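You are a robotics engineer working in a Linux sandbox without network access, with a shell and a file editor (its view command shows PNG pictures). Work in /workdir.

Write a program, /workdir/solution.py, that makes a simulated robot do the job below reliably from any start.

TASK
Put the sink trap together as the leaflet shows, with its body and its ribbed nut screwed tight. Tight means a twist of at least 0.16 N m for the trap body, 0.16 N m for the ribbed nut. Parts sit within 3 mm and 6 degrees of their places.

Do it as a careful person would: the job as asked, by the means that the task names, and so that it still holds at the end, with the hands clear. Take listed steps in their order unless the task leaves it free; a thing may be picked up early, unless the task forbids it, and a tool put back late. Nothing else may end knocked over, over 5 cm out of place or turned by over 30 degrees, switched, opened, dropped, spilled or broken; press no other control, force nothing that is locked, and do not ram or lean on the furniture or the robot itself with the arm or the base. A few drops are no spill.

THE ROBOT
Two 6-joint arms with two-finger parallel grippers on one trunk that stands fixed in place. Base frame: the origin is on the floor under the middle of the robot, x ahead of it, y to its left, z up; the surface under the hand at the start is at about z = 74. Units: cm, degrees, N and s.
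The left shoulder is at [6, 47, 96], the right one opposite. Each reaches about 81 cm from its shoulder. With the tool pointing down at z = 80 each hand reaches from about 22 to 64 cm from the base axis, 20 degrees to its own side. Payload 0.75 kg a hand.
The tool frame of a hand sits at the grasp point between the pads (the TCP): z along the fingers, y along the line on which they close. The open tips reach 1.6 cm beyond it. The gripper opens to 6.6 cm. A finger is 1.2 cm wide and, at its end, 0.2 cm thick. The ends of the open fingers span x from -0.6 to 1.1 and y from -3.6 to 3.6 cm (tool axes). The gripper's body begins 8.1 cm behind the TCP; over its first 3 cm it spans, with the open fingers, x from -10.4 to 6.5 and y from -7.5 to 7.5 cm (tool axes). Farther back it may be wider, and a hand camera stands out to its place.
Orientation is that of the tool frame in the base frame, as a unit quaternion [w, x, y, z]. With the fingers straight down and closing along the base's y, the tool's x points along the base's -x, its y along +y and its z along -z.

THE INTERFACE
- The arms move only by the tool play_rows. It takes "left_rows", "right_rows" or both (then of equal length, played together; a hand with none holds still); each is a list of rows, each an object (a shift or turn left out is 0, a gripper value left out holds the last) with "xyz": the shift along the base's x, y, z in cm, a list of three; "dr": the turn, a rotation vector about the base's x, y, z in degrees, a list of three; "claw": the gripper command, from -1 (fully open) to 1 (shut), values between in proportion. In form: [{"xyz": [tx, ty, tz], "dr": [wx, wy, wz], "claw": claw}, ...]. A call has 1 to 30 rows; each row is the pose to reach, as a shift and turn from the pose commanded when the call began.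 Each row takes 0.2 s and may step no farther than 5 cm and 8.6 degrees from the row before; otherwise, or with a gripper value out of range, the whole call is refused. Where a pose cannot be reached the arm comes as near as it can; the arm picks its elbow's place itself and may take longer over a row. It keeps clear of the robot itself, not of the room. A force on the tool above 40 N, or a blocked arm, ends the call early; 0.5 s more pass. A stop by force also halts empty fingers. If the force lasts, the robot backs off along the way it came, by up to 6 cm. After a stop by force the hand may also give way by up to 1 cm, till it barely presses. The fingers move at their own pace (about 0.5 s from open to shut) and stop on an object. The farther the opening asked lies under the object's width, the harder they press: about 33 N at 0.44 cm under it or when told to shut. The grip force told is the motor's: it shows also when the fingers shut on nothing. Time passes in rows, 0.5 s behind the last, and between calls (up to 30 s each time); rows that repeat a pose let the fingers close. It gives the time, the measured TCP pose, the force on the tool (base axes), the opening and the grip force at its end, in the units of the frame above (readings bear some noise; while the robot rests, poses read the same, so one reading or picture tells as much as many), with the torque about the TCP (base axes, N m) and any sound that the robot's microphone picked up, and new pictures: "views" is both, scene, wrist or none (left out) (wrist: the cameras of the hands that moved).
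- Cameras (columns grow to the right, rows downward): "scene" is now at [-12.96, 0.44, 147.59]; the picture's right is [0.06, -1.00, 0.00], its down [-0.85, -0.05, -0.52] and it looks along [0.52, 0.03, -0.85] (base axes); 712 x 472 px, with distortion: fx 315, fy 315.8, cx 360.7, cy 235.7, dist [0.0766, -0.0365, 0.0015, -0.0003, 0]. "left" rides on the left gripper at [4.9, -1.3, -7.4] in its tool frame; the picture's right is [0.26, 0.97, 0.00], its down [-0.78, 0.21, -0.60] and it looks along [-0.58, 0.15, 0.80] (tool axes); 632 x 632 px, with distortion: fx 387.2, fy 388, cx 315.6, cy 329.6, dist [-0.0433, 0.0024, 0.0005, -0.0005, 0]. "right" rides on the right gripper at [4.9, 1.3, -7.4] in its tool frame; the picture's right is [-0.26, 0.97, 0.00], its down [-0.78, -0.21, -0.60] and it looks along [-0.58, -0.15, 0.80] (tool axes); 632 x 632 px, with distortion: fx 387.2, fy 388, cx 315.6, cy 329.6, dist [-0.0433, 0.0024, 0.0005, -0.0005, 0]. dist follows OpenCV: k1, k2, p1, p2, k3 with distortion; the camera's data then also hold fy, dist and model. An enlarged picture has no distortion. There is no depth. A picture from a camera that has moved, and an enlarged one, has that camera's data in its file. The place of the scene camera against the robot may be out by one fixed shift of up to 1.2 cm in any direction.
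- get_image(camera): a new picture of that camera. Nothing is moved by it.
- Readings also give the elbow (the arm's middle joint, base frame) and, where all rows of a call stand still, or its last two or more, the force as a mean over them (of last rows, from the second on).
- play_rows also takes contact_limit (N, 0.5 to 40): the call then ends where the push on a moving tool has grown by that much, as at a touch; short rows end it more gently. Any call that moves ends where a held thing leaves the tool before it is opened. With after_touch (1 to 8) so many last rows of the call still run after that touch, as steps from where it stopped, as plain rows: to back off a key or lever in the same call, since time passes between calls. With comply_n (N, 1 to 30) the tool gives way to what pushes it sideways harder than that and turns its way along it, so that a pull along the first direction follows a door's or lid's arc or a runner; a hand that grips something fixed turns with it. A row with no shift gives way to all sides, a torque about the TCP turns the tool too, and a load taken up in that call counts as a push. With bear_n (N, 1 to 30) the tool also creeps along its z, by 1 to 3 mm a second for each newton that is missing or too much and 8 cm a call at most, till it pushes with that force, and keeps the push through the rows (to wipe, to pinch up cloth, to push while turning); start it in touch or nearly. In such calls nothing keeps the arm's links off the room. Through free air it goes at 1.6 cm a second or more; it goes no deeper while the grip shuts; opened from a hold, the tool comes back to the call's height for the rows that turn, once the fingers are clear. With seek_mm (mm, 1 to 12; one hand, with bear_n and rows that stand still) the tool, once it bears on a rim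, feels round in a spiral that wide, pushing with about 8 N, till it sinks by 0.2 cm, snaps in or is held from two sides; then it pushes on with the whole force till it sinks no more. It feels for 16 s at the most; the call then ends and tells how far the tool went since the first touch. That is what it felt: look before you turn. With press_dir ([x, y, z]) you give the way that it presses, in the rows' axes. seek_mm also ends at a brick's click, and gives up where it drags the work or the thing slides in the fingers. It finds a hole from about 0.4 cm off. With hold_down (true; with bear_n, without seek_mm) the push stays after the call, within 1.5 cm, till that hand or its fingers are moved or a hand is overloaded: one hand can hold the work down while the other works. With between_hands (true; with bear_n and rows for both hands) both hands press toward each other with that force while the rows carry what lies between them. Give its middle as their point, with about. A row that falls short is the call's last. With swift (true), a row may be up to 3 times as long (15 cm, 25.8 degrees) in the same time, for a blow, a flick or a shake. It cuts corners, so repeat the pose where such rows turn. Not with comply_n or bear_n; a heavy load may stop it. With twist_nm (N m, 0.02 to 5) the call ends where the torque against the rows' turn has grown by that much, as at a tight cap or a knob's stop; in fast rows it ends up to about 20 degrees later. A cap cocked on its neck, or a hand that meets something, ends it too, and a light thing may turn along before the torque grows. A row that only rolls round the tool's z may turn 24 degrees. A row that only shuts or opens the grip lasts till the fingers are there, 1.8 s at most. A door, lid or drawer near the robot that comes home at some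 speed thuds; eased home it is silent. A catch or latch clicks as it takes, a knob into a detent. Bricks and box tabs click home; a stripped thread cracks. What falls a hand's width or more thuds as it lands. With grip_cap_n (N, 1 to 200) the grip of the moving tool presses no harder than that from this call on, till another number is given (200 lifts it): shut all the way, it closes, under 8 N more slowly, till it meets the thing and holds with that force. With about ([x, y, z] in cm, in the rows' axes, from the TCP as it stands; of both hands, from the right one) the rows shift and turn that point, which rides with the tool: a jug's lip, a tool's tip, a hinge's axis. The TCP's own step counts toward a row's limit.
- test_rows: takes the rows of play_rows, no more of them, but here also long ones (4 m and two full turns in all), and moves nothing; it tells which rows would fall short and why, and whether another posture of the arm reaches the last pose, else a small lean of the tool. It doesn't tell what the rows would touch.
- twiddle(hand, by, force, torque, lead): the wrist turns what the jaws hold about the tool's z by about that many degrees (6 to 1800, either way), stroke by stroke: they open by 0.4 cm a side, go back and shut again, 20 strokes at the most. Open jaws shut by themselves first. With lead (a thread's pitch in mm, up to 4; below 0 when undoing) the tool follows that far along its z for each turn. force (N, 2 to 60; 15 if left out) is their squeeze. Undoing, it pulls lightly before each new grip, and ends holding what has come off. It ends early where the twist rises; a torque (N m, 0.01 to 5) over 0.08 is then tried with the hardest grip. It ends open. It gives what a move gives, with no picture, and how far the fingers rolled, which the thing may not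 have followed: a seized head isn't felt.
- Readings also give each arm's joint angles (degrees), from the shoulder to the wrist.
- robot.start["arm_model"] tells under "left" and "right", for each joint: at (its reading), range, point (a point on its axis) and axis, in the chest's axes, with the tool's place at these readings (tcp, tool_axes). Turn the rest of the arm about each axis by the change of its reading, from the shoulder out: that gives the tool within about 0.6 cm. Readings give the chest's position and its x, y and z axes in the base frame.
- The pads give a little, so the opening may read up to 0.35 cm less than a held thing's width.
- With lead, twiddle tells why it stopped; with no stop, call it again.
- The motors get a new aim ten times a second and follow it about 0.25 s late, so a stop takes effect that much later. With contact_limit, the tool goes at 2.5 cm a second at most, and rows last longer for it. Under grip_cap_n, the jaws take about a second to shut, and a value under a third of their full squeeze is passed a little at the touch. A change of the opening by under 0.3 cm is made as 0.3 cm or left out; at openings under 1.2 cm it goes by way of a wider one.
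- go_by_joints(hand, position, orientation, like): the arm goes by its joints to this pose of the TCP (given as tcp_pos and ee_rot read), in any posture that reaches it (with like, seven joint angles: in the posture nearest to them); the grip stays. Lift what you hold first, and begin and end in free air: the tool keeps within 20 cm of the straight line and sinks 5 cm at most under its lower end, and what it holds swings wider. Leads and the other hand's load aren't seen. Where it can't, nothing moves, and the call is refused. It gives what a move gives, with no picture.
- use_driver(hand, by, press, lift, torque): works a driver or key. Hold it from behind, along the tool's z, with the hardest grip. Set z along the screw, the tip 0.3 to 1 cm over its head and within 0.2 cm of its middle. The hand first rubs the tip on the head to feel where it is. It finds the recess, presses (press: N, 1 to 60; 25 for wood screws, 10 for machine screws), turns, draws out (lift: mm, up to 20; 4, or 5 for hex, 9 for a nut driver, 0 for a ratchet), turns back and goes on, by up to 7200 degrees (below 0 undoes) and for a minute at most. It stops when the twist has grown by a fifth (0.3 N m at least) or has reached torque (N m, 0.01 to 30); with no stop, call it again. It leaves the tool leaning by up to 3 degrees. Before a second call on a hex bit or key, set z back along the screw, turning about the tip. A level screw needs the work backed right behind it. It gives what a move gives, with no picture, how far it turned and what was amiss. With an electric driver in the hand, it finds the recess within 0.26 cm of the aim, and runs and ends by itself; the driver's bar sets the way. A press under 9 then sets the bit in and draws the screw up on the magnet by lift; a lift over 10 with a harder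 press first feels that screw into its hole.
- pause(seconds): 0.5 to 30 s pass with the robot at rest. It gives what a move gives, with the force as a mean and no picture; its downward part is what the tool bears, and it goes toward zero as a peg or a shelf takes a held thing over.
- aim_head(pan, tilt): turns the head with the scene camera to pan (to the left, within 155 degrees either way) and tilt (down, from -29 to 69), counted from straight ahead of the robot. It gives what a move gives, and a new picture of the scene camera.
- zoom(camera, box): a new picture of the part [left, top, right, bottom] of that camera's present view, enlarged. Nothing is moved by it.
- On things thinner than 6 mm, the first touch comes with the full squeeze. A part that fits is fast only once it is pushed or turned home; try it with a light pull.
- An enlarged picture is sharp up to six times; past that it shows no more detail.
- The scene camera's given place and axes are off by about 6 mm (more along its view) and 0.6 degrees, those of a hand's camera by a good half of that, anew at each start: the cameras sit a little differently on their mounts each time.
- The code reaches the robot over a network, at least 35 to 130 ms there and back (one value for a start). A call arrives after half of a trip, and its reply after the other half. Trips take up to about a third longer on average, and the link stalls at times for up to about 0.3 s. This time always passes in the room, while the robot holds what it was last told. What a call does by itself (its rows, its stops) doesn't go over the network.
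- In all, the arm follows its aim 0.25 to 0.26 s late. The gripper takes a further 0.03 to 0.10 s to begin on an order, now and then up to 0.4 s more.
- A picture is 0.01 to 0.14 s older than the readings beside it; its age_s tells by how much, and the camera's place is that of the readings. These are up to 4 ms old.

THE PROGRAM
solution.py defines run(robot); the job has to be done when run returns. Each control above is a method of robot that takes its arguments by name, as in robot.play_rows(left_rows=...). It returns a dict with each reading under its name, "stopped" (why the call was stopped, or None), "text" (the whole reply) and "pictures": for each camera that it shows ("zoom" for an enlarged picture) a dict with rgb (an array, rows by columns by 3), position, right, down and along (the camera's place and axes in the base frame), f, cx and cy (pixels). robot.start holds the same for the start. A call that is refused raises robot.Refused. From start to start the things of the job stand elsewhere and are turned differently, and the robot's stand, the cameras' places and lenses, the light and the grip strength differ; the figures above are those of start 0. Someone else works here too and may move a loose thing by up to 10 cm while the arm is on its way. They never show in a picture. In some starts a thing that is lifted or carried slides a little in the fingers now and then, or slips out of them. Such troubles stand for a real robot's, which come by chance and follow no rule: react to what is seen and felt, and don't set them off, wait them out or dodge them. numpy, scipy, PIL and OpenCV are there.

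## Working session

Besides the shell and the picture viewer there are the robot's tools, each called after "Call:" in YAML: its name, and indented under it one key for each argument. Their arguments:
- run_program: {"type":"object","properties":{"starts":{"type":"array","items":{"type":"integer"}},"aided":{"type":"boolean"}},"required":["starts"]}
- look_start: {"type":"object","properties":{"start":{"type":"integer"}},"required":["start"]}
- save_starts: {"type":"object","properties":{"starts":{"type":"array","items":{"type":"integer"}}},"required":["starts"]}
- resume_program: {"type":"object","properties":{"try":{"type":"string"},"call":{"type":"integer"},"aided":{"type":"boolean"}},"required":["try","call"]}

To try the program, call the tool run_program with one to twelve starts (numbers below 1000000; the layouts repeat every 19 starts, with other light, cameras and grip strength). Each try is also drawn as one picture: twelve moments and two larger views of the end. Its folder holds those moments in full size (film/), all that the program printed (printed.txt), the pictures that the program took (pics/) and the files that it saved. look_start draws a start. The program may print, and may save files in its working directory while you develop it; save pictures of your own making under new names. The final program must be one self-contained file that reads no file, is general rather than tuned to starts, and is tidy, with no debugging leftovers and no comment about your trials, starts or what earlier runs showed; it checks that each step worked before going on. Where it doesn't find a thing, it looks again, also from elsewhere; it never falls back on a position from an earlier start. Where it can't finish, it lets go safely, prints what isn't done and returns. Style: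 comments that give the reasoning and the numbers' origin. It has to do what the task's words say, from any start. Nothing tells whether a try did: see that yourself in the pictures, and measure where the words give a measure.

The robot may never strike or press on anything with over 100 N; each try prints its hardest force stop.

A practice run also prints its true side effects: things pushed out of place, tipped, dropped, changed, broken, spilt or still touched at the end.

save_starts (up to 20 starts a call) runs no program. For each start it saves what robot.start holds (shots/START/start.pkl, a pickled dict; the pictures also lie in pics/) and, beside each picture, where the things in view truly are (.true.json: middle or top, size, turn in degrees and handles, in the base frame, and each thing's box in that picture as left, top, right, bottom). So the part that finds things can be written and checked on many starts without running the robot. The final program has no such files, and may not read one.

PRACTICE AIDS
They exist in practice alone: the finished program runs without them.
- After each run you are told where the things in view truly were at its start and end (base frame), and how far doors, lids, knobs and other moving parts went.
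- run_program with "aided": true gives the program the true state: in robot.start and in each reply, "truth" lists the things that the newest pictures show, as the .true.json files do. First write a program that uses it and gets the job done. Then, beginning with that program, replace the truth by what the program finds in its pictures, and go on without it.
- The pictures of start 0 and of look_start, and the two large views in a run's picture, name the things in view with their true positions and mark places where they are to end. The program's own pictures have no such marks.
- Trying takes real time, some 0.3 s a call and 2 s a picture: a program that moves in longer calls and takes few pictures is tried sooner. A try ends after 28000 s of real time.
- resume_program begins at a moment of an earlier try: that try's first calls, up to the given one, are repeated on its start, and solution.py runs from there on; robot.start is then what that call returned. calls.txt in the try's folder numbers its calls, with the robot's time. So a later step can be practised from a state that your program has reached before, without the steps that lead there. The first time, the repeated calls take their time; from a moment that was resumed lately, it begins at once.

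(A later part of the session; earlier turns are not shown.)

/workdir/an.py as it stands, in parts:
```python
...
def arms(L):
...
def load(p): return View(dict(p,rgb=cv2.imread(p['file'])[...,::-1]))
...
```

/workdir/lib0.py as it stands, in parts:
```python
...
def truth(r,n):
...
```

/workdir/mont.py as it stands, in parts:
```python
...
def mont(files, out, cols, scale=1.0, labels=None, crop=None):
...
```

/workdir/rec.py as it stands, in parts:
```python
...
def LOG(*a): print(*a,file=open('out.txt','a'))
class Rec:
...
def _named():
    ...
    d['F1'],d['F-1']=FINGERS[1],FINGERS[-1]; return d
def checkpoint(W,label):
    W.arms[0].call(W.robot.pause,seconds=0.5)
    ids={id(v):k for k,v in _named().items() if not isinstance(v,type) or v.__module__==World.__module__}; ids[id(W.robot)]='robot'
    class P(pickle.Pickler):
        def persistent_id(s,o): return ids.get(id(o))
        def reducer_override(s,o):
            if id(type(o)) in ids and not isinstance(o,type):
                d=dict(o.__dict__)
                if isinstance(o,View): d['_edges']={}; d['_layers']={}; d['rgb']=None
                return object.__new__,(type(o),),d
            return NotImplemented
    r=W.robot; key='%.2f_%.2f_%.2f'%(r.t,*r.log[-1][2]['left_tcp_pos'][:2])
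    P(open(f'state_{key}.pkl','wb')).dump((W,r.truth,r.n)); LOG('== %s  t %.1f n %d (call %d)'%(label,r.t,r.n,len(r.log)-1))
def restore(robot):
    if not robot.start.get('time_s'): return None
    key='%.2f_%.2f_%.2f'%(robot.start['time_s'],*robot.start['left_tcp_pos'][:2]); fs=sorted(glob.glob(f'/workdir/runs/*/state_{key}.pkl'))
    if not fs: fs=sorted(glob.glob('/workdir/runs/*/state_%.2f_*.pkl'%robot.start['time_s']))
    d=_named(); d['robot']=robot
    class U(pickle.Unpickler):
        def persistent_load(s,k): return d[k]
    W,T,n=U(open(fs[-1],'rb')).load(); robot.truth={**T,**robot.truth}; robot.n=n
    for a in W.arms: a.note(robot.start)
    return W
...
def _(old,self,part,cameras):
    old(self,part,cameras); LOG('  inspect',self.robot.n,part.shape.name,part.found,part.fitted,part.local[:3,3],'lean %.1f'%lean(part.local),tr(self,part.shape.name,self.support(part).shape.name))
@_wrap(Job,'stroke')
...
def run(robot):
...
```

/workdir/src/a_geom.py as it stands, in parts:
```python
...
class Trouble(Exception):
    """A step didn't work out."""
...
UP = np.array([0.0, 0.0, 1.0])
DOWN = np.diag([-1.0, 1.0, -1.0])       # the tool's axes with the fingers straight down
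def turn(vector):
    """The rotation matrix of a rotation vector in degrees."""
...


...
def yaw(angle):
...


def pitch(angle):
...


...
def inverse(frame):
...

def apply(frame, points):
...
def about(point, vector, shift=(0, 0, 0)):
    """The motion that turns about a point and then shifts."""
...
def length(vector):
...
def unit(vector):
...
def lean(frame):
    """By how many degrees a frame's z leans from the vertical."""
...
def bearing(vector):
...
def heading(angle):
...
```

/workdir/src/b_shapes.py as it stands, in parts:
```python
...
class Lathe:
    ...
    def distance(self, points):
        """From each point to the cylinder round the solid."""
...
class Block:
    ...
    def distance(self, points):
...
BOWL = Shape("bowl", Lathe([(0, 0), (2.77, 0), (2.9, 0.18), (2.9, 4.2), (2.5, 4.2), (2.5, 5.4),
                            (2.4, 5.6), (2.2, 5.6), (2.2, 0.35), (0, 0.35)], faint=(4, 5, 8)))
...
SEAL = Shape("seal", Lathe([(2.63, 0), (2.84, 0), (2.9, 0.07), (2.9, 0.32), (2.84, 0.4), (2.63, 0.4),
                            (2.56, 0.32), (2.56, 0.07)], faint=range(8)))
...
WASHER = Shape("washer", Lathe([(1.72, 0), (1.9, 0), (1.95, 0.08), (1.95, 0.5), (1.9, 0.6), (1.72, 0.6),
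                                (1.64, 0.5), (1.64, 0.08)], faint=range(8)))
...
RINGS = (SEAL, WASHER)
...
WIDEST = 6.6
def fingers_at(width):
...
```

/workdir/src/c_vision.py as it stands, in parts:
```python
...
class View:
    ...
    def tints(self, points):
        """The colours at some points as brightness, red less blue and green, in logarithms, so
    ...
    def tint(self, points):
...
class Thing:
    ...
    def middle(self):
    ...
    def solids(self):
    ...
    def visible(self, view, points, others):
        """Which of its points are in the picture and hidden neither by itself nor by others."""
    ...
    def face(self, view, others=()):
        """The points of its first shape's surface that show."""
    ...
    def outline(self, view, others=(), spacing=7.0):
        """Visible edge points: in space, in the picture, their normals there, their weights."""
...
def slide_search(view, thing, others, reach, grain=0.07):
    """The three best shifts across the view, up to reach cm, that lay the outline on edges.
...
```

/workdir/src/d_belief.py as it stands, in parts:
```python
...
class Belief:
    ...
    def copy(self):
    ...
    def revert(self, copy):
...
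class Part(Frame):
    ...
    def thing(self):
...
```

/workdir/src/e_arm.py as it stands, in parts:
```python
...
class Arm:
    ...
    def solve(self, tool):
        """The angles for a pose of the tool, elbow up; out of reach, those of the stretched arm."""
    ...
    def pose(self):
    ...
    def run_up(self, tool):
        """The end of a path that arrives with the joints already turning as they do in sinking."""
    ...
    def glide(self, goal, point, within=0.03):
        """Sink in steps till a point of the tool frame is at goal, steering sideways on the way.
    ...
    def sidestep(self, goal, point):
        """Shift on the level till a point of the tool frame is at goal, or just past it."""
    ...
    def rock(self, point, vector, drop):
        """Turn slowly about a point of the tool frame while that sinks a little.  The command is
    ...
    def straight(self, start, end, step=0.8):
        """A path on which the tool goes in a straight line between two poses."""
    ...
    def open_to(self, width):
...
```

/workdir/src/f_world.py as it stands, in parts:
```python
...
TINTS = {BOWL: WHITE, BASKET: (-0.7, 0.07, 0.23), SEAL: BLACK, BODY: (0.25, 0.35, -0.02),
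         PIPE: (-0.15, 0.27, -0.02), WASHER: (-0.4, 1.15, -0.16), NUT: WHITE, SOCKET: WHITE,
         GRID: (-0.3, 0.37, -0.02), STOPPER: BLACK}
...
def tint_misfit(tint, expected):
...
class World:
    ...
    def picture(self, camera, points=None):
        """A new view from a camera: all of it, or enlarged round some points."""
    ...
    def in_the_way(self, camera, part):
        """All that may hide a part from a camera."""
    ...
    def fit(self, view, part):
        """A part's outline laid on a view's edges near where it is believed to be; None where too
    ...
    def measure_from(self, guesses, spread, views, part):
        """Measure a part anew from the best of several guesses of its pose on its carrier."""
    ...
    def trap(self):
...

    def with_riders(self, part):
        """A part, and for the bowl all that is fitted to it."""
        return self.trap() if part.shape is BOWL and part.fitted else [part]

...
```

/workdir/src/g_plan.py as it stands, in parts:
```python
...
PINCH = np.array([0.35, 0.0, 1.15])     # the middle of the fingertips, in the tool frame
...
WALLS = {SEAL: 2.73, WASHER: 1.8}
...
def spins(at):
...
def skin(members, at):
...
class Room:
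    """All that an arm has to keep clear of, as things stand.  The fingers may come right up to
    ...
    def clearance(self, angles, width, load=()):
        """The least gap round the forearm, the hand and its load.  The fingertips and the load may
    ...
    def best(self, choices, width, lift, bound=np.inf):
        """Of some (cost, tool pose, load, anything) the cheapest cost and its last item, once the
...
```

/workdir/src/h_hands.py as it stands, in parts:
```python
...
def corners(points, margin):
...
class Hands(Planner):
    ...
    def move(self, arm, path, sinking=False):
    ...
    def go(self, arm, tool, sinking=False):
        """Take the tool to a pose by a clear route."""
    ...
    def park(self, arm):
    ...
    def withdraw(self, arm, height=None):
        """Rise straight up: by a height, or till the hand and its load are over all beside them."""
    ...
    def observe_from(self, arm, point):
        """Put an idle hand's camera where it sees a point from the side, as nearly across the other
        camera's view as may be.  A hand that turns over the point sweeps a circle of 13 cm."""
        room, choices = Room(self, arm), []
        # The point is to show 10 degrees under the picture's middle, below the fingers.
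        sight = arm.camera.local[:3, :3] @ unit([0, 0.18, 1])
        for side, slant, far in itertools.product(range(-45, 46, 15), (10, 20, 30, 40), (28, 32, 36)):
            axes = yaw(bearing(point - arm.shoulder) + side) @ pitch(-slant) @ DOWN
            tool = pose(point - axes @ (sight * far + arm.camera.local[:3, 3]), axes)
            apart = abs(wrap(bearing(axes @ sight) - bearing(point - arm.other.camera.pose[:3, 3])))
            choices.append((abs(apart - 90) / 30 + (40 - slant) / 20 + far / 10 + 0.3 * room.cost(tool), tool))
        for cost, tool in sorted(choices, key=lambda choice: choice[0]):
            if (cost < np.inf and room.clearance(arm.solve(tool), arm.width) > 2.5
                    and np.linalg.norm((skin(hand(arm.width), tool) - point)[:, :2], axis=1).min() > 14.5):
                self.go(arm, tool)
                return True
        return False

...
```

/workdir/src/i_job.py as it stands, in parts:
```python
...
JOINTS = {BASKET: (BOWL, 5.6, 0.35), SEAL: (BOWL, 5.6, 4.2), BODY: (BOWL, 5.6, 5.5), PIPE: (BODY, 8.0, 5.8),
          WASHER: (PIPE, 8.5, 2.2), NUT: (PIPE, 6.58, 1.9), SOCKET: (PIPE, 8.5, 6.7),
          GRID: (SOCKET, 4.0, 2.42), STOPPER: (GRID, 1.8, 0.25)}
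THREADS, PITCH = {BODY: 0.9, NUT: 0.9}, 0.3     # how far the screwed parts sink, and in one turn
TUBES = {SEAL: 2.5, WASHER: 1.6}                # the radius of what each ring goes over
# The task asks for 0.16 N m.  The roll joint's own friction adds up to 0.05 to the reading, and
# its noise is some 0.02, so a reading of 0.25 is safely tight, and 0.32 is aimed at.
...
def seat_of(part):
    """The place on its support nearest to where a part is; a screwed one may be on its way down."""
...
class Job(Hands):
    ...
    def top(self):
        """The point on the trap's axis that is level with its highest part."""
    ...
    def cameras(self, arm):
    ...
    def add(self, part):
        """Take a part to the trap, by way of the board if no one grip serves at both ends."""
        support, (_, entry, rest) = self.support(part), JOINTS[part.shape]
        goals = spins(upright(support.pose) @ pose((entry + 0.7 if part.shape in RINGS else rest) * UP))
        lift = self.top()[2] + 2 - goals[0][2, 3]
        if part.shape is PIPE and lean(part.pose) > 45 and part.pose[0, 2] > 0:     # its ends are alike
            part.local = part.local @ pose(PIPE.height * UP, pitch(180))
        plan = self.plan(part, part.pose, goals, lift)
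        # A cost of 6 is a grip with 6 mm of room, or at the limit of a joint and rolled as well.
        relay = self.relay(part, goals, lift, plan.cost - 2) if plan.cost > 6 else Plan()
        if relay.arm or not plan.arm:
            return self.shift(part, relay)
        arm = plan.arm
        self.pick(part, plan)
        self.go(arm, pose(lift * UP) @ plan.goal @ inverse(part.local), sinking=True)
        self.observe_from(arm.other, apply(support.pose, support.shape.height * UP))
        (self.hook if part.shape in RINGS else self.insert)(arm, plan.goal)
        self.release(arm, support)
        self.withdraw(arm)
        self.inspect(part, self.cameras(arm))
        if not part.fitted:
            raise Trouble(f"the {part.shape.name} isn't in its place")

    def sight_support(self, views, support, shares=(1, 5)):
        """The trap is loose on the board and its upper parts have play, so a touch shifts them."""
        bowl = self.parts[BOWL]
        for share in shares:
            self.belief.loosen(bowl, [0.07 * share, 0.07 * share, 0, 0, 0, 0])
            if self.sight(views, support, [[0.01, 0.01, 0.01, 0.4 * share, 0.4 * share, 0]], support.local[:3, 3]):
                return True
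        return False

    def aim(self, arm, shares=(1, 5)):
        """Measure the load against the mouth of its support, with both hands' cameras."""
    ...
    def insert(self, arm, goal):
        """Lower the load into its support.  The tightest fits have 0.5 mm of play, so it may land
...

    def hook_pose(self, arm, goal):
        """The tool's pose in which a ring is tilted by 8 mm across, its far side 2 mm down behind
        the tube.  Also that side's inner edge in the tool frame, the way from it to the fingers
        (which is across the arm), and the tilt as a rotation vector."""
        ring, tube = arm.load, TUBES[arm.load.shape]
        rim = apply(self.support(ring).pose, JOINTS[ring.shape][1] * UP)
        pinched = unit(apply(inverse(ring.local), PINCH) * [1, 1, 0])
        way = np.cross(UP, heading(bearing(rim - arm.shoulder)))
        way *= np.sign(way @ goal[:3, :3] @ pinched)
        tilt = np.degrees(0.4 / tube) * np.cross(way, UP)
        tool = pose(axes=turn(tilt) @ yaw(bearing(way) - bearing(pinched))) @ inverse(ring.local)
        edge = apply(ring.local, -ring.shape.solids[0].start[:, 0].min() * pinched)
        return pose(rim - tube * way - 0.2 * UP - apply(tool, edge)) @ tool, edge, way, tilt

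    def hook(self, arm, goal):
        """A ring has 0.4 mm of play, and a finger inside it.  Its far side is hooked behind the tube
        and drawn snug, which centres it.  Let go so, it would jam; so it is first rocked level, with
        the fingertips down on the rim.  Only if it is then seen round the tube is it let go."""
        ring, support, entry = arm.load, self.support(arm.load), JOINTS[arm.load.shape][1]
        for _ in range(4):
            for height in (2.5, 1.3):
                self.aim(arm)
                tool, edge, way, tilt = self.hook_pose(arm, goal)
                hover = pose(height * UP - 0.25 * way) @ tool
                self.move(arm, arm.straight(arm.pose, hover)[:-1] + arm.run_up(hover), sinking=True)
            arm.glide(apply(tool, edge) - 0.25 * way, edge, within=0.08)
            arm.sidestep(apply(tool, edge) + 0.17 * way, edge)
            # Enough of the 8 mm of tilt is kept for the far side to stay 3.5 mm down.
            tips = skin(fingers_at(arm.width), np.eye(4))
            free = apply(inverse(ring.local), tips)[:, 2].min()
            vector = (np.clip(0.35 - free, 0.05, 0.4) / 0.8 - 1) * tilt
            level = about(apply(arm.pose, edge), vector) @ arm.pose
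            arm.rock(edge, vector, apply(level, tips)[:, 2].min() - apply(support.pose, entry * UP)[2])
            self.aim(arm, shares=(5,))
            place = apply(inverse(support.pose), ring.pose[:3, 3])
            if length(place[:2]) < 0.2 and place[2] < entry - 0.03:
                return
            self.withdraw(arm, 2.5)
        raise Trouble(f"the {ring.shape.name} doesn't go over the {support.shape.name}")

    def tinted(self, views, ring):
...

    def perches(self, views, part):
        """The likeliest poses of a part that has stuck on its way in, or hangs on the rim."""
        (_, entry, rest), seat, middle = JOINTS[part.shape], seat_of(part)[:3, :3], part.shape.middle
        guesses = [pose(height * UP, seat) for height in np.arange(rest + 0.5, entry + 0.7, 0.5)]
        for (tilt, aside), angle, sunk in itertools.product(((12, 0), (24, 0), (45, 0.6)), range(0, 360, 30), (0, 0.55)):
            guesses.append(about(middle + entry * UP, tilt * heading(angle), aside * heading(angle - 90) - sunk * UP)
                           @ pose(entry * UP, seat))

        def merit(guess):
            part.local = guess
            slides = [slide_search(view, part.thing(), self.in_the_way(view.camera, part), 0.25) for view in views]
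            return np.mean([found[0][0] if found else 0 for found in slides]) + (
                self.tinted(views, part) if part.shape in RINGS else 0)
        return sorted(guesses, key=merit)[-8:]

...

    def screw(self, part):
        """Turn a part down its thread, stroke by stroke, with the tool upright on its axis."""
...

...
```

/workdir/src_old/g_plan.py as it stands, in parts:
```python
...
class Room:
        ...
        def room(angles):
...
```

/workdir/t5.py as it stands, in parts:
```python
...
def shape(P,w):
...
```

View /workdir/v/c.png

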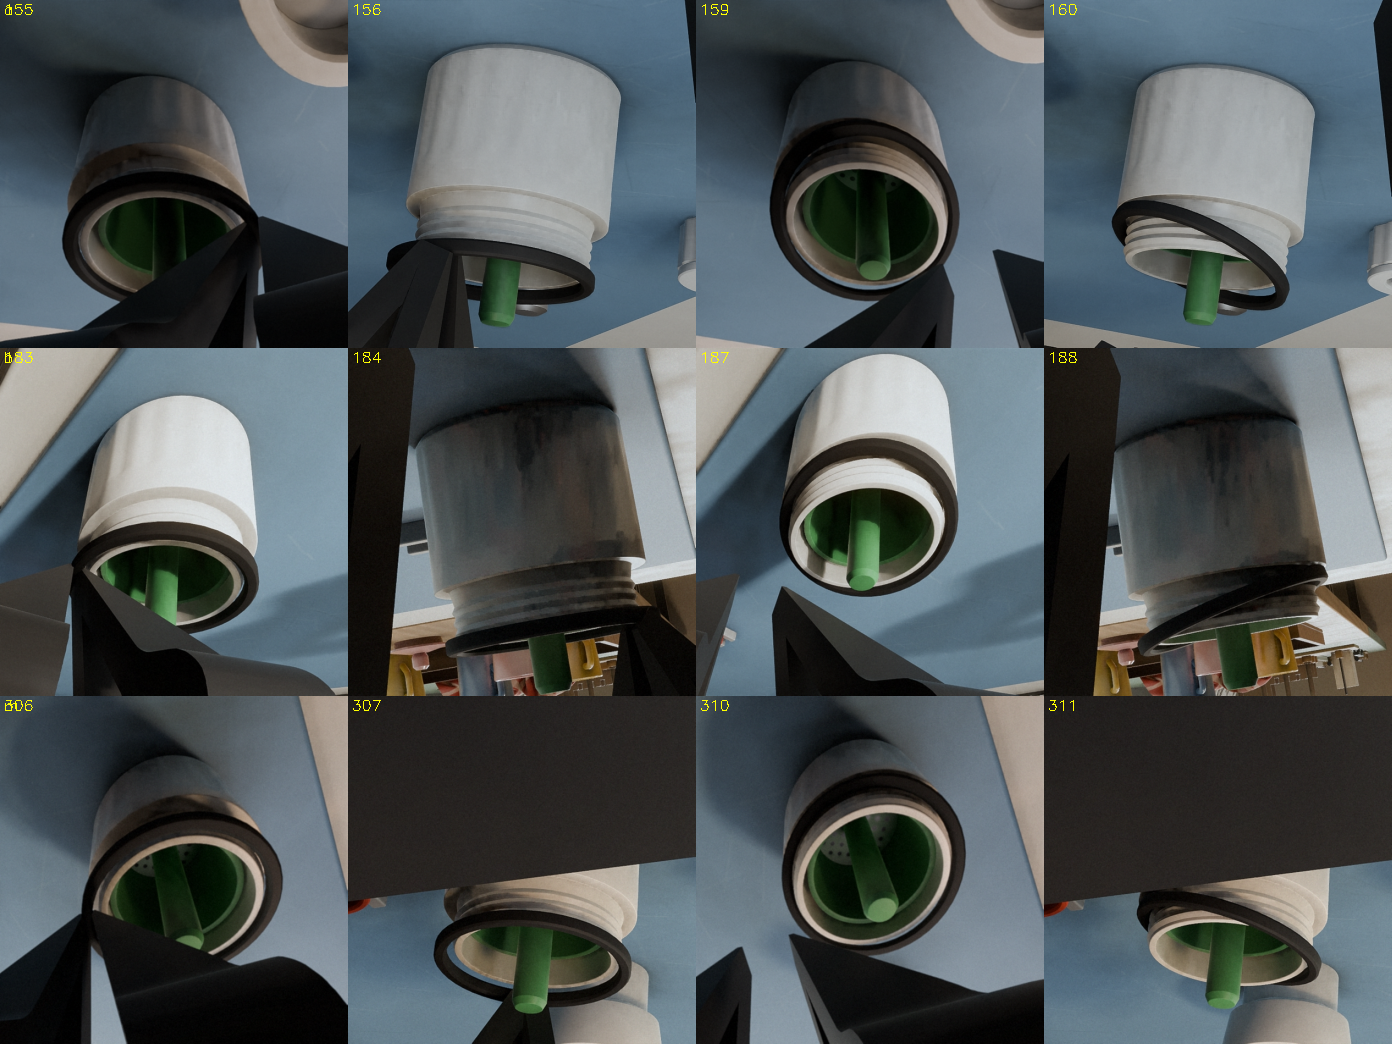

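```bash
cd /workdir; cat off.py; cat dev.py | head -30; cp solution.py sol046.py; ls runs/046_start2 | head -30; nproc; free -g | head -2
```

```text
# offline helpers: a fake robot that replays the survey pictures of a run
import pickle,glob,json,sys,time,os
exec(''.join(open(f).read() for f in sorted(glob.glob('/workdir/src/*.py'))))
np.set_printoptions(precision=2,suppress=True,linewidth=200)
def loadpic(f):
    d=json.load(open(f[:-4]+'.json')); d['rgb']=cv2.imread(f)[:,:,::-1].copy(); return d
def truepose(t):
    c=np.array(t['centre'])
    if not t['name'].endswith('body') or t['tilt']<45: return pose([c[0],c[1],t['foot_top_z'][0]])
    A=yaw(t['yaw'])@turn([90,0,0])@yaw(-11)
    return pose(c-A@[1.43,0,4],A)
class Replay:
    class Refused(Exception): pass
    def __init__(s,d):
        s.log=pickle.load(open(d+'/log.pkl','rb')); s.start=dict(s.log[0][2]); s.d=d
        s.start['pictures']={k:loadpic(f'{d}/pics/000_{k}.png') for k in ('left','right','scene')}
        s.scene=sorted(glob.glob(d+'/pics/*_scene.png')); s.zooms=sorted(glob.glob(d+'/pics/*_zoom.png'))[:4]; s.k=0
        s.truth={}
        for n,k,c in s.log[:12]:
            for t in c.get('truth') or []: s.truth.setdefault(t['name'].split()[-1],t)
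        s.last=[c for n,k,c in s.log[:6] if n=='play_rows'][-1]
    def go_by_joints(s,**k): return s.last
    def play_rows(s,**k): return s.last
    def aim_head(s,**k): return {'pictures':{'scene':loadpic(s.scene[1])}}
    def get_image(s,**k): return {'pictures':{'scene':loadpic(s.scene[2])}}
    def zoom(s,**k):
        s.k+=1; return {'pictures':{'zoom':loadpic(s.zooms[(s.k-1)%4])}}
def draw(view,things,name):
    im=cv2.cvtColor(view.rgb,cv2.COLOR_RGB2BGR)
    for t in things:
        for u,v in t.outline(view,things)[1]: cv2.circle(im,(int(u*8),int(v*8)),5,(0,0,255),-1,16,3)
    cv2.imwrite(name,im)
import pickle,glob,json,sys,time
for f in ['a_geom','b_shapes','c_vision']: exec(open(f'/workdir/src/{f}.py').read())
np.set_printoptions(precision=2,suppress=True,linewidth=200)
from mont import mont
def draw(view,things,others=(),im=None,rot=False):
    im=view.rgb[:,:,::-1].copy() if im is None else im
    for t in things:
        _,px,n,w=t.outline(view,list(things)+list(others))
        if not len(px): continue
        m=nearest_edges(view,px,n,0.02*view.scale(t.middle)+0.7)[1]
        for p,k in zip(px,m): cv2.circle(im,(int(p[0]*16),int(p[1]*16)),20,(0,255,0) if k>.4 else (0,0,255),-1,cv2.LINE_AA,4)
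    return im
def loadpic(f):
    d=json.load(open(f[:-4]+'.json')); d['rgb']=cv2.imread(f)[:,:,::-1].copy(); return d
calls.txt
film
film.png
log.pkl
m0017_left_washer.jpg
m0157_right_seal.jpg
m0175_left_seal.jpg
m0219_left_seal.jpg
m0727_right_grid.jpg
out.txt
pics
printed.txt
solution.py
state_1046.50_14.15_6.46.pkl
state_110.30_30.35_38.50.pkl
state_120.10_30.35_38.50.pkl
state_1243.00_27.27_14.81.pkl
state_1318.40_13.73_5.93.pkl
state_1340.30_30.53_38.19.pkl
state_1429.20_14.20_5.62.pkl
state_182.80_30.62_-4.49.pkl
state_2.30_35.25_3.63.pkl
state_252.10_28.50_-5.83.pkl
state_377.50_27.82_14.91.pkl
state_453.30_30.65_38.44.pkl
state_552.10_27.11_19.11.pkl
state_633.10_30.75_-3.26.pkl
state_65.80_30.36_38.50.pkl
state_835.90_27.59_15.62.pkl
state_908.20_11.58_8.85.pkl
2
               total        used        free      shared  buff/cache   available
Mem:               3           0           3           0           0           3
```

```bash
cd /workdir; python3 - <<'E'
s=open('rec.py').read()
s=s.replace("""def checkpoint(W,label):
    W.arms[0].call(W.robot.pause,seconds=0.5)
    ids=""","""def dump(W,what,name):
    ids=""")
s=s.replace("""    r=W.robot; key='%.2f_%.2f_%.2f'%(r.t,*r.log[-1][2]['left_tcp_pos'][:2])
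    P(open(f'state_{key}.pkl','wb')).dump((W,r.truth,r.n)); LOG(""","""    P(open(name,'wb')).dump(what)
def undump(name,robot):
    d=_named(); d['robot']=robot
    class U(pickle.Unpickler):
        def persistent_load(s,k): return d[k]
    return U(open(name,'rb')).load()
def checkpoint(W,label):
    W.arms[0].call(W.robot.pause,seconds=0.5)
    r=W.robot; key='%.2f_%.2f_%.2f'%(r.t,*r.log[-1][2]['left_tcp_pos'][:2])
    dump(W,(W,r.truth,r.n),f'state_{key}.pkl'); LOG(""")
s=s.replace("""    d=_named(); d['robot']=robot
    class U(pickle.Unpickler):
        def persistent_load(s,k): return d[k]
    W,T,n=U(open(fs[-1],'rb')).load(); robot""","""    W,T,n=undump(fs[-1],robot); robot""")
s=s.replace("""    old(self,part,cameras); LOG('  inspect'""","""    dump(self,(self,part,cameras,len(self.robot.log)),'insp_%04d_%s.pkl'%(self.robot.n,part.shape.name))
    old(self,part,cameras); LOG('  inspect'""")
open('rec.py','w').write(s)
E
cat > rp.py <<'E'
# full replay of a recorded run
import pickle,glob,json,sys,os,cv2
def loadpic(f):
    d=json.load(open(f[:-4]+'.json')); d['rgb']=cv2.imread(f)[:,:,::-1].copy(); return d
class End(BaseException): pass
class Player:
    class Refused(Exception): pass
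    cache={}
    def __init__(s,d,k=1):
        if d not in s.cache:
            log=pickle.load(open(d+'/log.pkl','rb'))
            fs=sorted(glob.glob(d+'/pics/*.png'),key=lambda f:int(os.path.basename(f).split('_')[0]))
            calls=[i for i,(n,_,c) in enumerate(log) if i and c['pictures']]
            s.cache[d]=log,dict(zip(calls,fs[-len(calls):]))
        s.log,s.files=s.cache[d]; s.k=k; s.d=d; s.start=dict(s.log[0][2]); s.last=10**9
        if k==1: s.start['pictures']={c:dict(p,rgb=loadpic(f'{d}/pics/000_{c}.png')['rgb']) for c,p in s.start['pictures'].items()}
    def __getattr__(s,name):
        def call(**kw):
            if s.k>=min(len(s.log),s.last): raise End()
            n,k,c=s.log[s.k]
            if n!=name: print('diverged',s.k,n,name); raise End()
            c=dict(c); c['pictures']={a:dict(p,rgb=cv2.imread(s.files[s.k])[:,:,::-1].copy()) for a,p in c['pictures'].items()}
            s.k+=1; return c
        return call
if __name__=='__main__':
    d=os.path.abspath(sorted(glob.glob('runs/*'+sys.argv[1]))[-1])
    exec(''.join(open(f).read() for f in sorted(glob.glob('/workdir/src/*.py')))+open('rec.py').read())
    os.makedirs(d+'/re',exist_ok=True); os.chdir(d+'/re')
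    p=Player(d); p.last=int(sys.argv[2]) if len(sys.argv)>2 else 10**9
    Rec.save=lambda s:None
    try: run(p)
    except End: print('end',p.k)
E
export OMP_NUM_THREADS=1; (time python3 rp.py 046_start2 530; python3 rp.py 046_start3 420; python3 rp.py 046_start4 215) > /tmp/a.txt 2>&1 & (python3 rp.py 046_start5 500; python3 rp.py 046_start7 340;  python3 rp.py 046_start8 290) > /tmp/b.txt 2>&1; wait; cat /tmp/a.txt /tmp/b.txt; ls runs/046*/re/insp*{seal,washer}* | wc -l
```

```text
To fit the seal: the seal isn't in its place.
To fit the seal: the seal isn't in its place.
To fit the seal: there is no way to move the basket.
end 530

real	1m26.948s
user	1m25.216s
sys	0m0.900s
end 420
To fit the basket: the basket isn't where it was.
To fit the seal: the seal isn't in its place.
end 215
To stand the bowl: the right arm was stopped (stopped in row 5 (right hand): the held thing left the tool; the commanded pose is now the measured one).
To fit the washer: the washer isn't in its place.
To fit the washer: there is no way to move the pipe.
To fit the pipe: the washer isn't seen in the fingers.
end 500
To fit the seal: the seal isn't in its place.
To fit the seal: the seal isn't in its place.
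To fit the seal: there is no way to move the seal.
To fit the seal: there is no way to move the basket.
To fit the basket: the seal isn't in its place.
To fit the seal: there is no way to move the seal.
end 340
To fit the seal: the seal isn't in its place.
To fit the seal: there is no way to move the seal.
To fit the seal: there is no way to move the seal.
To fit the seal: there is no way to move the seal.
To fit the seal: there is no way to move the seal.
To fit the seal: there is no way to move the seal.
end 290
28
```

```bash
cd /workdir; cat > t16.py <<'E'
import glob,sys,os,time
from rp import *
exec(''.join(open(f).read() for f in sorted(glob.glob('/workdir/src/*.py')))+open('rec.py').read())
LOG=lambda *a:None
os.chdir('/tmp')
def cases(pat):
    for f in sorted(glob.glob('/workdir/runs/'+pat)):
        d=f.split('/insp')[0].replace('/re','')
        r=Rec.__new__(Rec); r.log=[]; r.truth={}; r.n=0; r.t=0
        W,part,cams,k=undump(f,r); r.r=Player(d,k); r.Refused=Player.Refused
        for _,_,c in r.r.log[max(0,k-200):k+len(cams)]:
            for t in c.get('truth') or []: r.truth[t['name'].split()[-1]]=t
        yield d[-10:]+f[f.rindex('/')+5:-4],W,part,cams,r.truth
def shares(self,views,ring):
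    support=self.support(ring); out=[]
    expected = np.subtract(TINTS[ring.shape], TINTS[support.shape])
    core = apply(ring.pose, [WALLS[ring.shape] * heading(angle) + ring.shape.middle for angle in range(0, 360, 8)])
    for view in views:
        others=self.in_the_way(view.camera, ring)
        shown=core[others[0].visible(view,core,others[1:])]
        behind = support.thing().face(view, self.in_the_way(view.camera, support))
        if len(shown)>3 and len(behind)>3:
            t=view.tints(shown)-view.tint(behind)
            out.append('%.2f/%d %s'%(np.mean(tint_misfit(t, expected) < tint_misfit(t, 0)),len(shown),np.percentile(t[:,0 if ring.shape is SEAL else 1],[10,50,90]).round(1)))
    return out
if __name__=='__main__':
  for name,W,part,cams,T in [c for p in ('seal','washer') for c in cases('046*/re/insp*%s.pkl'%p)]:
    support=W.support(part); _,entry,rest=JOINTS[part.shape]
    if part.carrier is not support: part.local, part.carrier = pose(rest * UP), support
    part.local, part.found = seat_of(part), True
    views=[W.picture(c,part.pose[None,:3,3]) for c in cams]; W.sight_support(views,support)
    ok=W.measure_from([part.local],[0.06, 0.06, 0.15, 1.5, 1.5, 6],views,part)
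    t=T[part.shape.name]
    print(name,'true z %.1f t%d'%(t['centre'][2],t['tilt']),ok,*['%.2f'%x.match if x else '-' for v in views for x in [W.fit(v,part)]],*shares(W,views,part))
E
OMP_NUM_THREADS=1 python3 t16.py
```

```text
046_start2_0155_seal true z 79.9 t39 True 0.60 0.65 0.13/23 [-0.8  0.3  0.8] 0.14/28 [-0.7  0.5  0.9]
046_start2_0173_seal true z 79.9 t39 True 0.49 0.43
046_start2_0217_seal true z 79.8 t44 True 0.60 0.33 0.12/24 [-0.5  0.5  1. ] 0.00/5 [-0.2 -0.1 -0.1]
046_start2_0236_seal true z 79.8 t44 True 0.51 0.53 0.19/27 [-0.6  0.2  1.1] 0.21/28 [-0.7  0.4  0.6]
046_start2_0295_seal true z 79.2 t0 True 0.95 0.98 1.00/25 [-2.  -1.2 -0.9] 1.00/28 [-2.  -1.5 -1.3]
046_start3_0158_seal true z 80.1 t18 True 0.60 0.52 0.88/25 [-1.9 -1.  -0.5] 0.37/27 [-1.7 -0.1  0.3]
046_start4_0186_seal true z 82.1 t28 True 0.41 0.38 0.16/25 [-0.9  0.2  0.3] 0.00/27 [-0.2  0.6  1. ]
046_start4_0205_seal true z 80.1 t19 True 0.47 0.51 0.41/27 [-1.7  0.   0.4] 0.59/27 [-1.7 -0.8  0.6]
046_start5_0186_seal true z 79.8 t13 True 0.58 0.44 1.00/24 [-2.4 -1.4 -1.1] 0.46/28 [-1.4 -0.3  1. ]
046_start7_0157_seal true z 81.9 t31 True 0.41 0.08 0.21/24 [-0.7  0.3  0.4] 0.04/27 [-0.   0.1  0.8]
046_start7_0175_seal true z 80.0 t29 True 0.28 0.58
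046_start7_0217_seal true z 82.1 t29 False 0.37 0.26 0.12/24 [-0.7 -0.1  0.7] 0.00/28 [-0.1  0.2  1.3]
046_start7_0235_seal true z 80.1 t21 True 0.26 0.41 0.00/27 [-0.   0.1  1.2] 0.22/27 [-0.7 -0.2  0.5]
046_start7_0252_seal true z 80.1 t21 True 0.30 0.42 0.00/28 [-0.   0.1  1.1] 0.26/27 [-0.8 -0.1  0.6]
046_start7_0309_seal true z 79.9 t15 False 0.65 0.26 1.00/24 [-1.7 -1.3 -0.9] 0.21/28 [-1.1 -0.   1.3]
046_start7_0327_seal true z 79.9 t15 True 0.16 0.56 0.07/28 [-0.1  0.   1.2] 0.48/27 [-1.8 -0.3  0.1]
046_start8_0158_seal true z 82.1 t29 True 0.54 0.41 0.17/24 [-0.9  0.   0.3] 0.00/27 [-0.2  0.4  1.2]
046_start8_0177_seal true z 80.1 t20 True 0.48 0.33 0.74/27 [-1.1 -0.7  0.5] 0.30/27 [-1.3  0.1  0.8]
046_start8_0194_seal true z 80.1 t20 True 0.45 0.34 0.59/27 [-1.3 -0.9  0.6] 0.30/27 [-1.6 -0.2  0.5]
046_start8_0211_seal true z 80.1 t20 True 0.45 0.37 0.63/27 [-1.4 -0.8  0.6] 0.29/28 [-1.2 -0.1  0.2]
046_start8_0228_seal true z 80.1 t20 True 0.45 0.36 0.67/27 [-1.3 -0.8  0.6] 0.18/28 [-1.3  0.1  0.5]
046_start8_0245_seal true z 80.1 t20 True 0.44 0.35 0.56/27 [-1.3 -0.8  0.6] 0.21/28 [-1.   0.5  0.8]
046_start8_0262_seal true z 80.1 t20 True 0.46 0.48 0.39/28 [-1.5  0.1  0.5] 0.54/28 [-1.7 -0.7  0.7]
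046_start2_0526_washer true z 87.7 t0 True 0.88 0.96 0.96/27 [1.  1.2 1.4] 1.00/28 [1.1 1.3 1.8]
046_start3_0392_washer true z 87.7 t0 True 0.84 0.96 0.96/26 [1.  1.2 1.4] 1.00/29 [0.9 1.1 1.7]
046_start5_0425_washer true z 93.2 t8 True 0.65 -
046_start5_0443_washer true z 93.2 t8 True 0.58 0.35 0.00/29 [-0.1 -0.   0.2] 0.00/29 [-0.1 -0.   0.4]
046_start5_0495_washer true z 87.7 t0 True - 0.91 0.65/20 [-0.   1.4  1.9] 0.80/10 [0.2 1.  1.2]
```

```bash
cd /workdir; python3 - <<'E'
s=open('src/i_job.py').read()
a=s.index("    def hook_pose(self, arm, goal):"); b=s.index("    def perches(self, views, part):")
s=s[:a]+'''    def hook_pose(self, arm, goal):
        """The tool's pose in which a ring is tilted by 8 mm across, its far side down behind the
        tube.  Also that side's inner edge in the tool frame, the way from it to the fingers (which
        is across the arm), and the tilt as a rotation vector."""
        ring, (tube, depth, _, _) = arm.load, HOOKS[arm.load.shape]
        rim = apply(self.support(ring).pose, JOINTS[ring.shape][1] * UP)
        pinched = unit(apply(inverse(ring.local), PINCH) * [1, 1, 0])
        way = np.cross(UP, heading(bearing(rim - arm.shoulder)))
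        way *= np.sign(way @ goal[:3, :3] @ pinched)
        tilt = np.degrees(0.4 / tube) * np.cross(way, UP)
        tool = pose(axes=turn(tilt) @ yaw(bearing(way) - bearing(pinched))) @ inverse(ring.local)
        edge = apply(ring.local, -ring.shape.solids[0].start[:, 0].min() * pinched)
        return pose(rim - tube * way - depth * UP - apply(tool, edge)) @ tool, edge, way, tilt

    def hook(self, arm, goal):
        """A ring has 0.5 mm of play, and a finger inside it.  Its far side is hooked behind the tube
        and drawn snug, which centres it.  Only if it is then seen round the tube is it let go.  That
        finger has to stay over the rim: caught between ring and tube, it would lift the ring off."""
        ring, support, entry = arm.load, self.support(arm.load), JOINTS[arm.load.shape][1]
        _, _, loose, snug = HOOKS[ring.shape]
        for _ in range(4):
            for height in (2.5, 1.3):
                self.aim(arm)
                tool, edge, way, tilt = self.hook_pose(arm, goal)
                hover = pose(height * UP - loose * way) @ tool
                self.move(arm, arm.straight(arm.pose, hover)[:-1] + arm.run_up(hover), sinking=True)
            arm.glide(apply(tool, edge) - loose * way, edge, within=0.05)
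            arm.sidestep(apply(tool, edge) + snug * way, edge)
            if ring.shape is WASHER:
                # Small and tall, it would jam at this tilt, so it is rocked nearly level, with the
                # fingertips down on the rim.  Its far side is to stay 3.5 mm down.
                tips = skin(fingers_at(arm.width), np.eye(4))
                free = apply(inverse(ring.local), tips)[:, 2].min()
                vector = (np.clip(0.35 - free, 0.05, 0.4) / 0.8 - 1) * tilt
                level = about(apply(arm.pose, edge), vector) @ arm.pose
                arm.rock(edge, vector, apply(level, tips)[:, 2].min() - apply(support.pose, entry * UP)[2])
            self.aim(arm, shares=(5,))
            over = inverse(support.pose) @ ring.pose
            if length(over[:2, 3]) < 0.2 and apply(over, ring.shape.skin)[:, 2].min() < entry - 0.12:
                return
            self.withdraw(arm, 2.5)
        raise Trouble(f"the {ring.shape.name} doesn't go over the {support.shape.name}")

    def coax(self, ring):
        """Bring down a ring that is round its tube but has stuck at a slant: the fingertips slide
        down both sides of the tube.  The seal's low side is first squeezed in, flush with the bowl."""
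        support, (_, entry, rest) = self.support(ring), JOINTS[ring.shape]
        width, low = 2 * HOOKS[ring.shape][0] + 0.3, heading(bearing(ring.pose[:3, 2] * ring.pose[2, 2]))
        tips = apply(support.pose, (rest + ring.shape.height + 0.45) * UP)
        choices = [(3 * (1 - abs(axes[:, 1] @ low)) + slant / 30, pose(tips - axes @ PINCH, axes))
                   for slant in (0, 10, 20, 30) for side in range(0, 360, 15)
                   for axes in [yaw(side) @ pitch(-slant) @ DOWN]]
        _, tool, arm = min(((*Room(self, arm, self.trap(), [ring]).best(
            [(cost, tool, (), tool) for cost, tool in choices], width, entry - rest + 1), arm)
            for arm in self.arms), key=lambda choice: choice[0])
        if tool is None:
            raise Trouble(f"there is no way to push the {ring.shape.name} down")

        def sink(height, aside):
            """The lowest corner of the fingertips is 0.45 cm under their middle."""
            hover = pose(apply(support.pose, (entry + 2) * UP) + aside - apply(tool, PINCH)) @ tool
            self.go(arm, pose(UP) @ hover, sinking=True)
            self.sight_support([self.picture(camera, corners(skin(ring.members, ring.pose), 3))
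                                for camera in self.cameras(arm)], support)
            arm.glide(apply(support.pose, (entry + 0.6) * UP) + aside, PINCH)
            arm.glide(apply(support.pose, (height + 0.45) * UP) + aside, PINCH, within=0.08)
        self.park(arm.other)
        arm.open_to(WIDEST)
        if ring.shape is SEAL:
            sink(rest - 0.4, 0.2 * low)
            arm.open_to(2 * BOWL.radius - 0.15)
            arm.open_to(WIDEST)
            self.withdraw(arm, 4)
        arm.open_to(width)
        sink(rest + ring.shape.height, 0)
        arm.open_to(width + 1)
        self.withdraw(arm, entry - rest + 1.5)
        self.observe_from(arm.other, tips)
        return arm

    def tinted(self, views, ring):
        """A ring's outline is much like that of what it lies against, so its colour has to tell: for
        each view, the share of its core line that looks more like the ring than like its support."""
        support, shares = self.support(ring), []
        expected = np.subtract(TINTS[ring.shape], TINTS[support.shape])
        core = apply(ring.pose, [WALLS[ring.shape] * heading(angle) + ring.shape.middle for angle in range(0, 360, 8)])
        for view in views:
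            first, *others = self.in_the_way(view.camera, ring)
            shown = core[first.visible(view, core, others)]
            behind = support.thing().face(view, self.in_the_way(view.camera, support))
            if len(shown) > 5 and len(behind) > 3:
                tints = view.tints(shown) - view.tint(behind)
                shares.append(np.mean(tint_misfit(tints, expected) < tint_misfit(tints, 0)))
        return shares or [0.0]

'''+s[b:]
s=s.replace("""TUBES = {SEAL: 2.5, WASHER: 1.6}                # the radius of what each ring goes over
""","""# For each ring: the radius of the tube that it goes over, how deep its far side is hooked behind
# that, by how much that side keeps clear on the way down, and how far it is then drawn beyond snug.
HOOKS = {SEAL: (2.5, 0.35, 0.15, 0.03), WASHER: (1.6, 0.2, 0.25, 0.17)}
""")
open('src/i_job.py','w').write(s)
E
grep -n "def perches" -A62 src/i_job.py | head -5
```

```text
228:    def perches(self, views, part):
229-        """The likeliest poses of a part that has stuck on its way in, or hangs on the rim."""
230-        (_, entry, rest), seat, middle = JOINTS[part.shape], seat_of(part)[:3, :3], part.shape.middle
231-        guesses = [pose(height * UP, seat) for height in np.arange(rest + 0.5, entry + 0.7, 0.5)]
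232-        for (tilt, aside), angle, sunk in itertools.product(((12, 0), (24, 0), (45, 0.6)), range(0, 360, 30), (0, 0.55)):
```

```bash
cd /workdir; python3 - <<'E'
s=open('src/i_job.py').read()
a=s.index("    def perches(self, views, part):"); b=s.index("    def screw(self, part):")
s=s[:a]+'''    def perch(self, views, part):
        """Measure a part that has stuck on its way in, or hangs on the rim.  Returns if it is there."""
        (_, entry, rest), seat, middle = JOINTS[part.shape], seat_of(part)[:3, :3], part.shape.middle
        guesses = [pose(height * UP, seat) for height in np.arange(rest + 0.5, entry + 0.7, 0.5)]
        for (tilt, aside), angle, sunk in itertools.product(((14, 0.1), (26, 0.4), (42, 0.8)), range(0, 360, 30), (0, 0.6)):
            guesses.append(about(middle + entry * UP, tilt * heading(angle), aside * heading(angle - 90) - sunk * UP)
                           @ pose(entry * UP, seat))

        def colour():
            return np.mean(self.tinted(views, part)) if part.shape in RINGS else 1.0

        def promise(guess):
            part.local = guess
            slides = [slide_search(view, part.thing(), self.in_the_way(view.camera, part), 0.25) for view in views]
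            return np.mean([found[0][0] if found else 0 for found in slides]) + colour()
        before, outcomes = self.belief.copy(), []
        for guess in sorted(guesses, key=promise)[-6:]:
            self.belief.revert(before)
            if self.measure_from([guess], [0.25, 0.25, 0.3, 5, 5, 10], views, part) and colour() > 0.65:
                matches = [thing.match for view in views for thing in [self.fit(view, part)] if thing]
                outcomes.append((np.mean(matches or [0]) + colour(), self.belief.copy()))
        self.belief.revert(max(outcomes, key=lambda outcome: outcome[0])[1] if outcomes else before)
        return bool(outcomes)

    def inspect(self, part, cameras, leeway=1.0):
        """See whether a part is in its place on the trap, somewhere else on it, or not there."""
        support, (_, entry, rest) = self.support(part), JOINTS[part.shape]
        if part.carrier is not support:
            part.local, part.carrier = pose(rest * UP), support
        part.local, part.found = seat_of(part), True
        region = np.r_[skin(part.members, part.pose), skin(part.members, support.pose @ pose(entry * UP)),
                       apply(support.pose, support.shape.skin)]
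        views = [self.picture(camera, corners(region, 0.8)) for camera in cameras]
        self.sight_support(views, support)
        seated = (self.measure_from([part.local], [0.06, 0.06, 0.15, 1.5, 1.5, 6], views, part)
                  and (part.shape not in RINGS or min(self.tinted(views, part)) > 0.8))
        part.found = seated or self.perch(views, part)
        # The task allows 3 mm and 6 degrees; the rest is left for the measurement.
        miss = inverse(seat_of(part)) @ part.local
        part.fitted = part.found and length(miss[:3, 3]) < 0.25 * leeway and lean(miss) < 4.5 * leeway
        if not part.found:
            self.lose(part)

    def review(self, part):
        """After a mishap: has the part got onto the trap, and are the ones before it still on?
        Those were seen in their places before, so only a plain change counts."""
        cameras = [arm.camera for arm in self.arms if self.observe_from(arm, self.top() - 3 * UP)] or [self.scene]
        if part.carrier or not part.found:
            self.inspect(part, cameras)
        # Whatever is still on the trap shows that the parts under it are, too.
        for other in self.trap()[:0:-1]:
            if part.carrier or other.tight:
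                break
            self.inspect(other, cameras, leeway=2.5)
            part = other
        for arm in self.arms:
            self.park(arm)

'''+s[b:]
s=s.replace('''        support, (_, entry, rest) = self.support(part), JOINTS[part.shape]
        goals = spins(''','''        support, (_, entry, rest) = self.support(part), JOINTS[part.shape]
        if self.stuck(part):
            return self.check(part, self.coax(part))
        goals = spins(''')
s=s.replace('''        self.withdraw(arm)
        self.inspect(part, self.cameras(arm))
        if not part.fitted:
            raise Trouble(f"the {part.shape.name} isn't in its place")
''','''        self.withdraw(arm)
        self.check(part, arm)

    def check(self, part, arm):
        self.inspect(part, self.cameras(arm))
        if not part.fitted:
            raise Trouble(f"the {part.shape.name} isn't in its place")

    def stuck(self, part):
        """Is this a ring round its tube, with its middle below the rim?  One that only hangs on the
        rim is taken up again instead."""
        middle = apply(part.local, part.shape.middle)
        return (part.shape in RINGS and part.carrier and lean(part.local) < 25
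                and length(middle[:2]) < 0.55 and middle[2] < JOINTS[part.shape][1] + 0.45)
''')
s=s.replace("""Is this a ring round its tube, with its middle below the rim?  One that only hangs on the
        rim is taken up again instead.""","""Is this a ring that is nearly round its tube?  One that hangs beside it is taken up again.""")
open('src/i_job.py','w').write(s)

s=open('src/f_world.py').read()
s=s.replace('''    def with_riders(self, part):''','''    def lose(self, part):
        """A part isn't where it was, and so neither is what it carried."""
        part.found, part.fitted, part.carrier, part.tight = False, False, None, 0.0
        for other in self.parts.values():
            if other.carrier is part:
                self.lose(other)

    def with_riders(self, part):''')
open('src/f_world.py','w').write(s)

s=open('src/h_hands.py').read()
s=s.replace('''            if (cost < np.inf and room.clearance(arm.solve(tool), arm.width) > 2.5
''','''            sight = np.linspace(apply(tool, arm.camera.local[:3, 3]), point - 4 * UP, 30)[:-6]
            if (cost < np.inf and room.clearance(arm.solve(tool), arm.width) > 2.5
                    and min(piece.distance(sight).min() for piece in room.furniture) > 0.5
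''')
s=s.replace('''        sight = arm.camera.local[:3, :3] @ unit([0, 0.18, 1])''','''        ray = arm.camera.local[:3, :3] @ unit([0, 0.18, 1])''').replace("axes @ (sight * far","axes @ (ray * far").replace("bearing(axes @ sight)","bearing(axes @ ray)")
open('src/h_hands.py','w').write(s)
E
cat > t17.py <<'E'
from t16 import *
for name,W,part,cams,T in [c for p in sys.argv[2:] for c in cases(sys.argv[1]+'/insp*%s.pkl'%p)]:
    t0=time.time(); W.inspect(part,cams); t=T[part.shape.name]; sp=T[W.support(part).shape.name]; m=apply(part.local,part.shape.middle)
    print(name,'true',np.subtract(t['centre'],[*sp['centre'][:2],sp['foot_top_z'][0]]),'t%d'%t['tilt'],part.found,part.fitted,'stuck' if W.stuck(part) and not part.fitted else '',W.support(part).pose[:3,:3]@m,'%.0f'%lean(part.local),'%.1fs'%(time.time()-t0))
E
OMP_NUM_THREADS=1 python3 t17.py '046*/re' seal washer
```

```text
046_start2_0155_seal true [-0.9 -0.4  5.1] t39 True False  [-0.85 -0.37  5.08] 38 2.9s
046_start2_0173_seal true [-0.9 -0.4  5.1] t39 True False  [-0.89 -0.41  5.11] 38 2.9s
046_start2_0217_seal true [-1.1  0.5  5. ] t44 True False  [-1.06  0.42  4.98] 44 2.7s
046_start2_0236_seal true [-1.1  0.5  5. ] t44 True False  [-1.07  0.43  4.98] 44 2.4s
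046_start2_0295_seal true [ 0.  -0.1  4.4] t0 True True  [ 0.04 -0.05  4.4 ] 0 0.3s
046_start3_0158_seal true [-0.2  0.   5.3] t18 True False stuck [-0.16  0.02  5.25] 18 2.7s
046_start4_0186_seal true [0.  0.  7.4] t28 False False  [-0.54 -0.15  4.55] 3 2.8s
046_start4_0205_seal true [-0.3 -0.2  5.3] t19 True False stuck [-0.72 -0.17  5.28] 14 2.9s
046_start5_0186_seal true [ 0.  -0.1  5. ] t13 True False stuck [-0.03  0.02  5.01] 13 2.5s
046_start7_0157_seal true [-0.1 -0.1  7.1] t31 False False  [0.1  0.22 4.34] 1 2.7s
046_start7_0175_seal true [-0.4 -0.6  5.2] t29 False False  [0.04 0.06 4.05] 1 2.5s
046_start7_0217_seal true [0.  0.  7.4] t29 False False  [ 0.34 -0.23  4.38] 0 2.6s
046_start7_0235_seal true [-0.3  0.4  5.3] t21 False False  [ 0.25 -0.29  4.39] 1 2.5s
046_start7_0252_seal true [-0.3  0.4  5.3] t21 False False  [ 0.13 -0.34  4.43] 1 2.5s
046_start7_0309_seal true [ 0.  -0.1  5.1] t15 True False stuck [-0.01 -0.06  5.12] 15 2.6s
046_start7_0327_seal true [ 0.  -0.1  5.1] t15 False False  [ 0.01 -0.01  4.39] 0 2.3s
046_start8_0158_seal true [-0.1  0.   7.4] t29 False False  [-0.52 -0.11  4.32] 1 2.5s
046_start8_0177_seal true [-0.4 -0.2  5.3] t20 True False stuck [-0.39 -0.17  5.29] 21 2.7s
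046_start8_0194_seal true [-0.4 -0.2  5.3] t20 True False stuck [-0.39 -0.15  5.3 ] 20 2.7s
046_start8_0211_seal true [-0.4 -0.2  5.3] t20 True False stuck [-0.4  -0.13  5.32] 20 2.7s
046_start8_0228_seal true [-0.4 -0.2  5.3] t20 True False stuck [-0.39 -0.12  5.31] 20 2.8s
046_start8_0245_seal true [-0.4 -0.2  5.3] t20 True False stuck [-0.38 -0.11  5.31] 21 2.8s
046_start8_0262_seal true [-0.4 -0.2  5.3] t20 True False stuck [-0.33 -0.05  5.33] 20 2.8s
046_start2_0526_washer true [-0.1  0.1  2.5] t0 True True  [-0.05  0.02  2.52] 0 0.3s
046_start3_0392_washer true [0.  0.  2.5] t0 True True  [-0.01 -0.01  2.5 ] 0 0.3s
046_start5_0425_washer true [0. 0. 8.] t8 True False stuck [-0.02 -0.02  7.99] 8 2.5s
046_start5_0443_washer true [0. 0. 8.] t8 False False  [-0.    0.02  2.59] 0 2.1s
046_start5_0495_washer true [-10.9 -13.7  13.1] t0 True False  [-0.03 -0.65  2.14] 3 2.4s
```

```bash
cd /workdir; cat > t18.py <<'E'
from t16 import *
sys.path.insert(0,'/workdir'); from mont import mont
ims=[]
for pat in sys.argv[1:]:
  for name,W,part,cams,T in cases(pat):
    vs=[]; old=W.picture
    W.picture=lambda *a: vs.append(old(*a)) or vs[-1]
    LOG=lambda *a: print(*a) if a[3]!=part.shape.name or os.environ.get('V') else None
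    print(name); W.inspect(part,cams); part.found=True
    for v in vs:
        v.pose=v.camera.pose; im=cv2.cvtColor(v.rgb,cv2.COLOR_RGB2BGR); im=np.uint8(255*(im/255)**0.7)
        for p,c in ((W.support(part),(0,0,255)),(part,(0,255,0))):
            if p.carrier or p.shape is BOWL:
              for u,w in p.thing().outline(v,W.in_the_way(v.camera,p))[1]: cv2.circle(im,(int(u*8),int(w*8)),8,c,-1,16,3)
        ims.append(im)
mont(ims,'/workdir/v/m.png',4,0.55)
E
OMP_NUM_THREADS=1 python3 t18.py 046_start7/re/insp_0175* 046_start7/re/insp_0327* 046_start5/re/insp_0443* 046_start4/re/insp_0205*
```

```text
046_start7_0175_sealTraceback (most recent call last):
  File "/workdir/t18.py", line 9, in <module>
    print(name); W.inspect(part,cams); part.found=True
                 ~~~~~~~~~^^^^^^^^^^^
  File "<string>", line 2127, in <lambda>
  File "<string>", line 2166, in _
  File "<string>", line 2106, in dump
_pickle.PicklingError: Can't pickle <function <lambda> at 0x7f0f57f272e0>: attribute lookup <lambda> on __main__ failed
```

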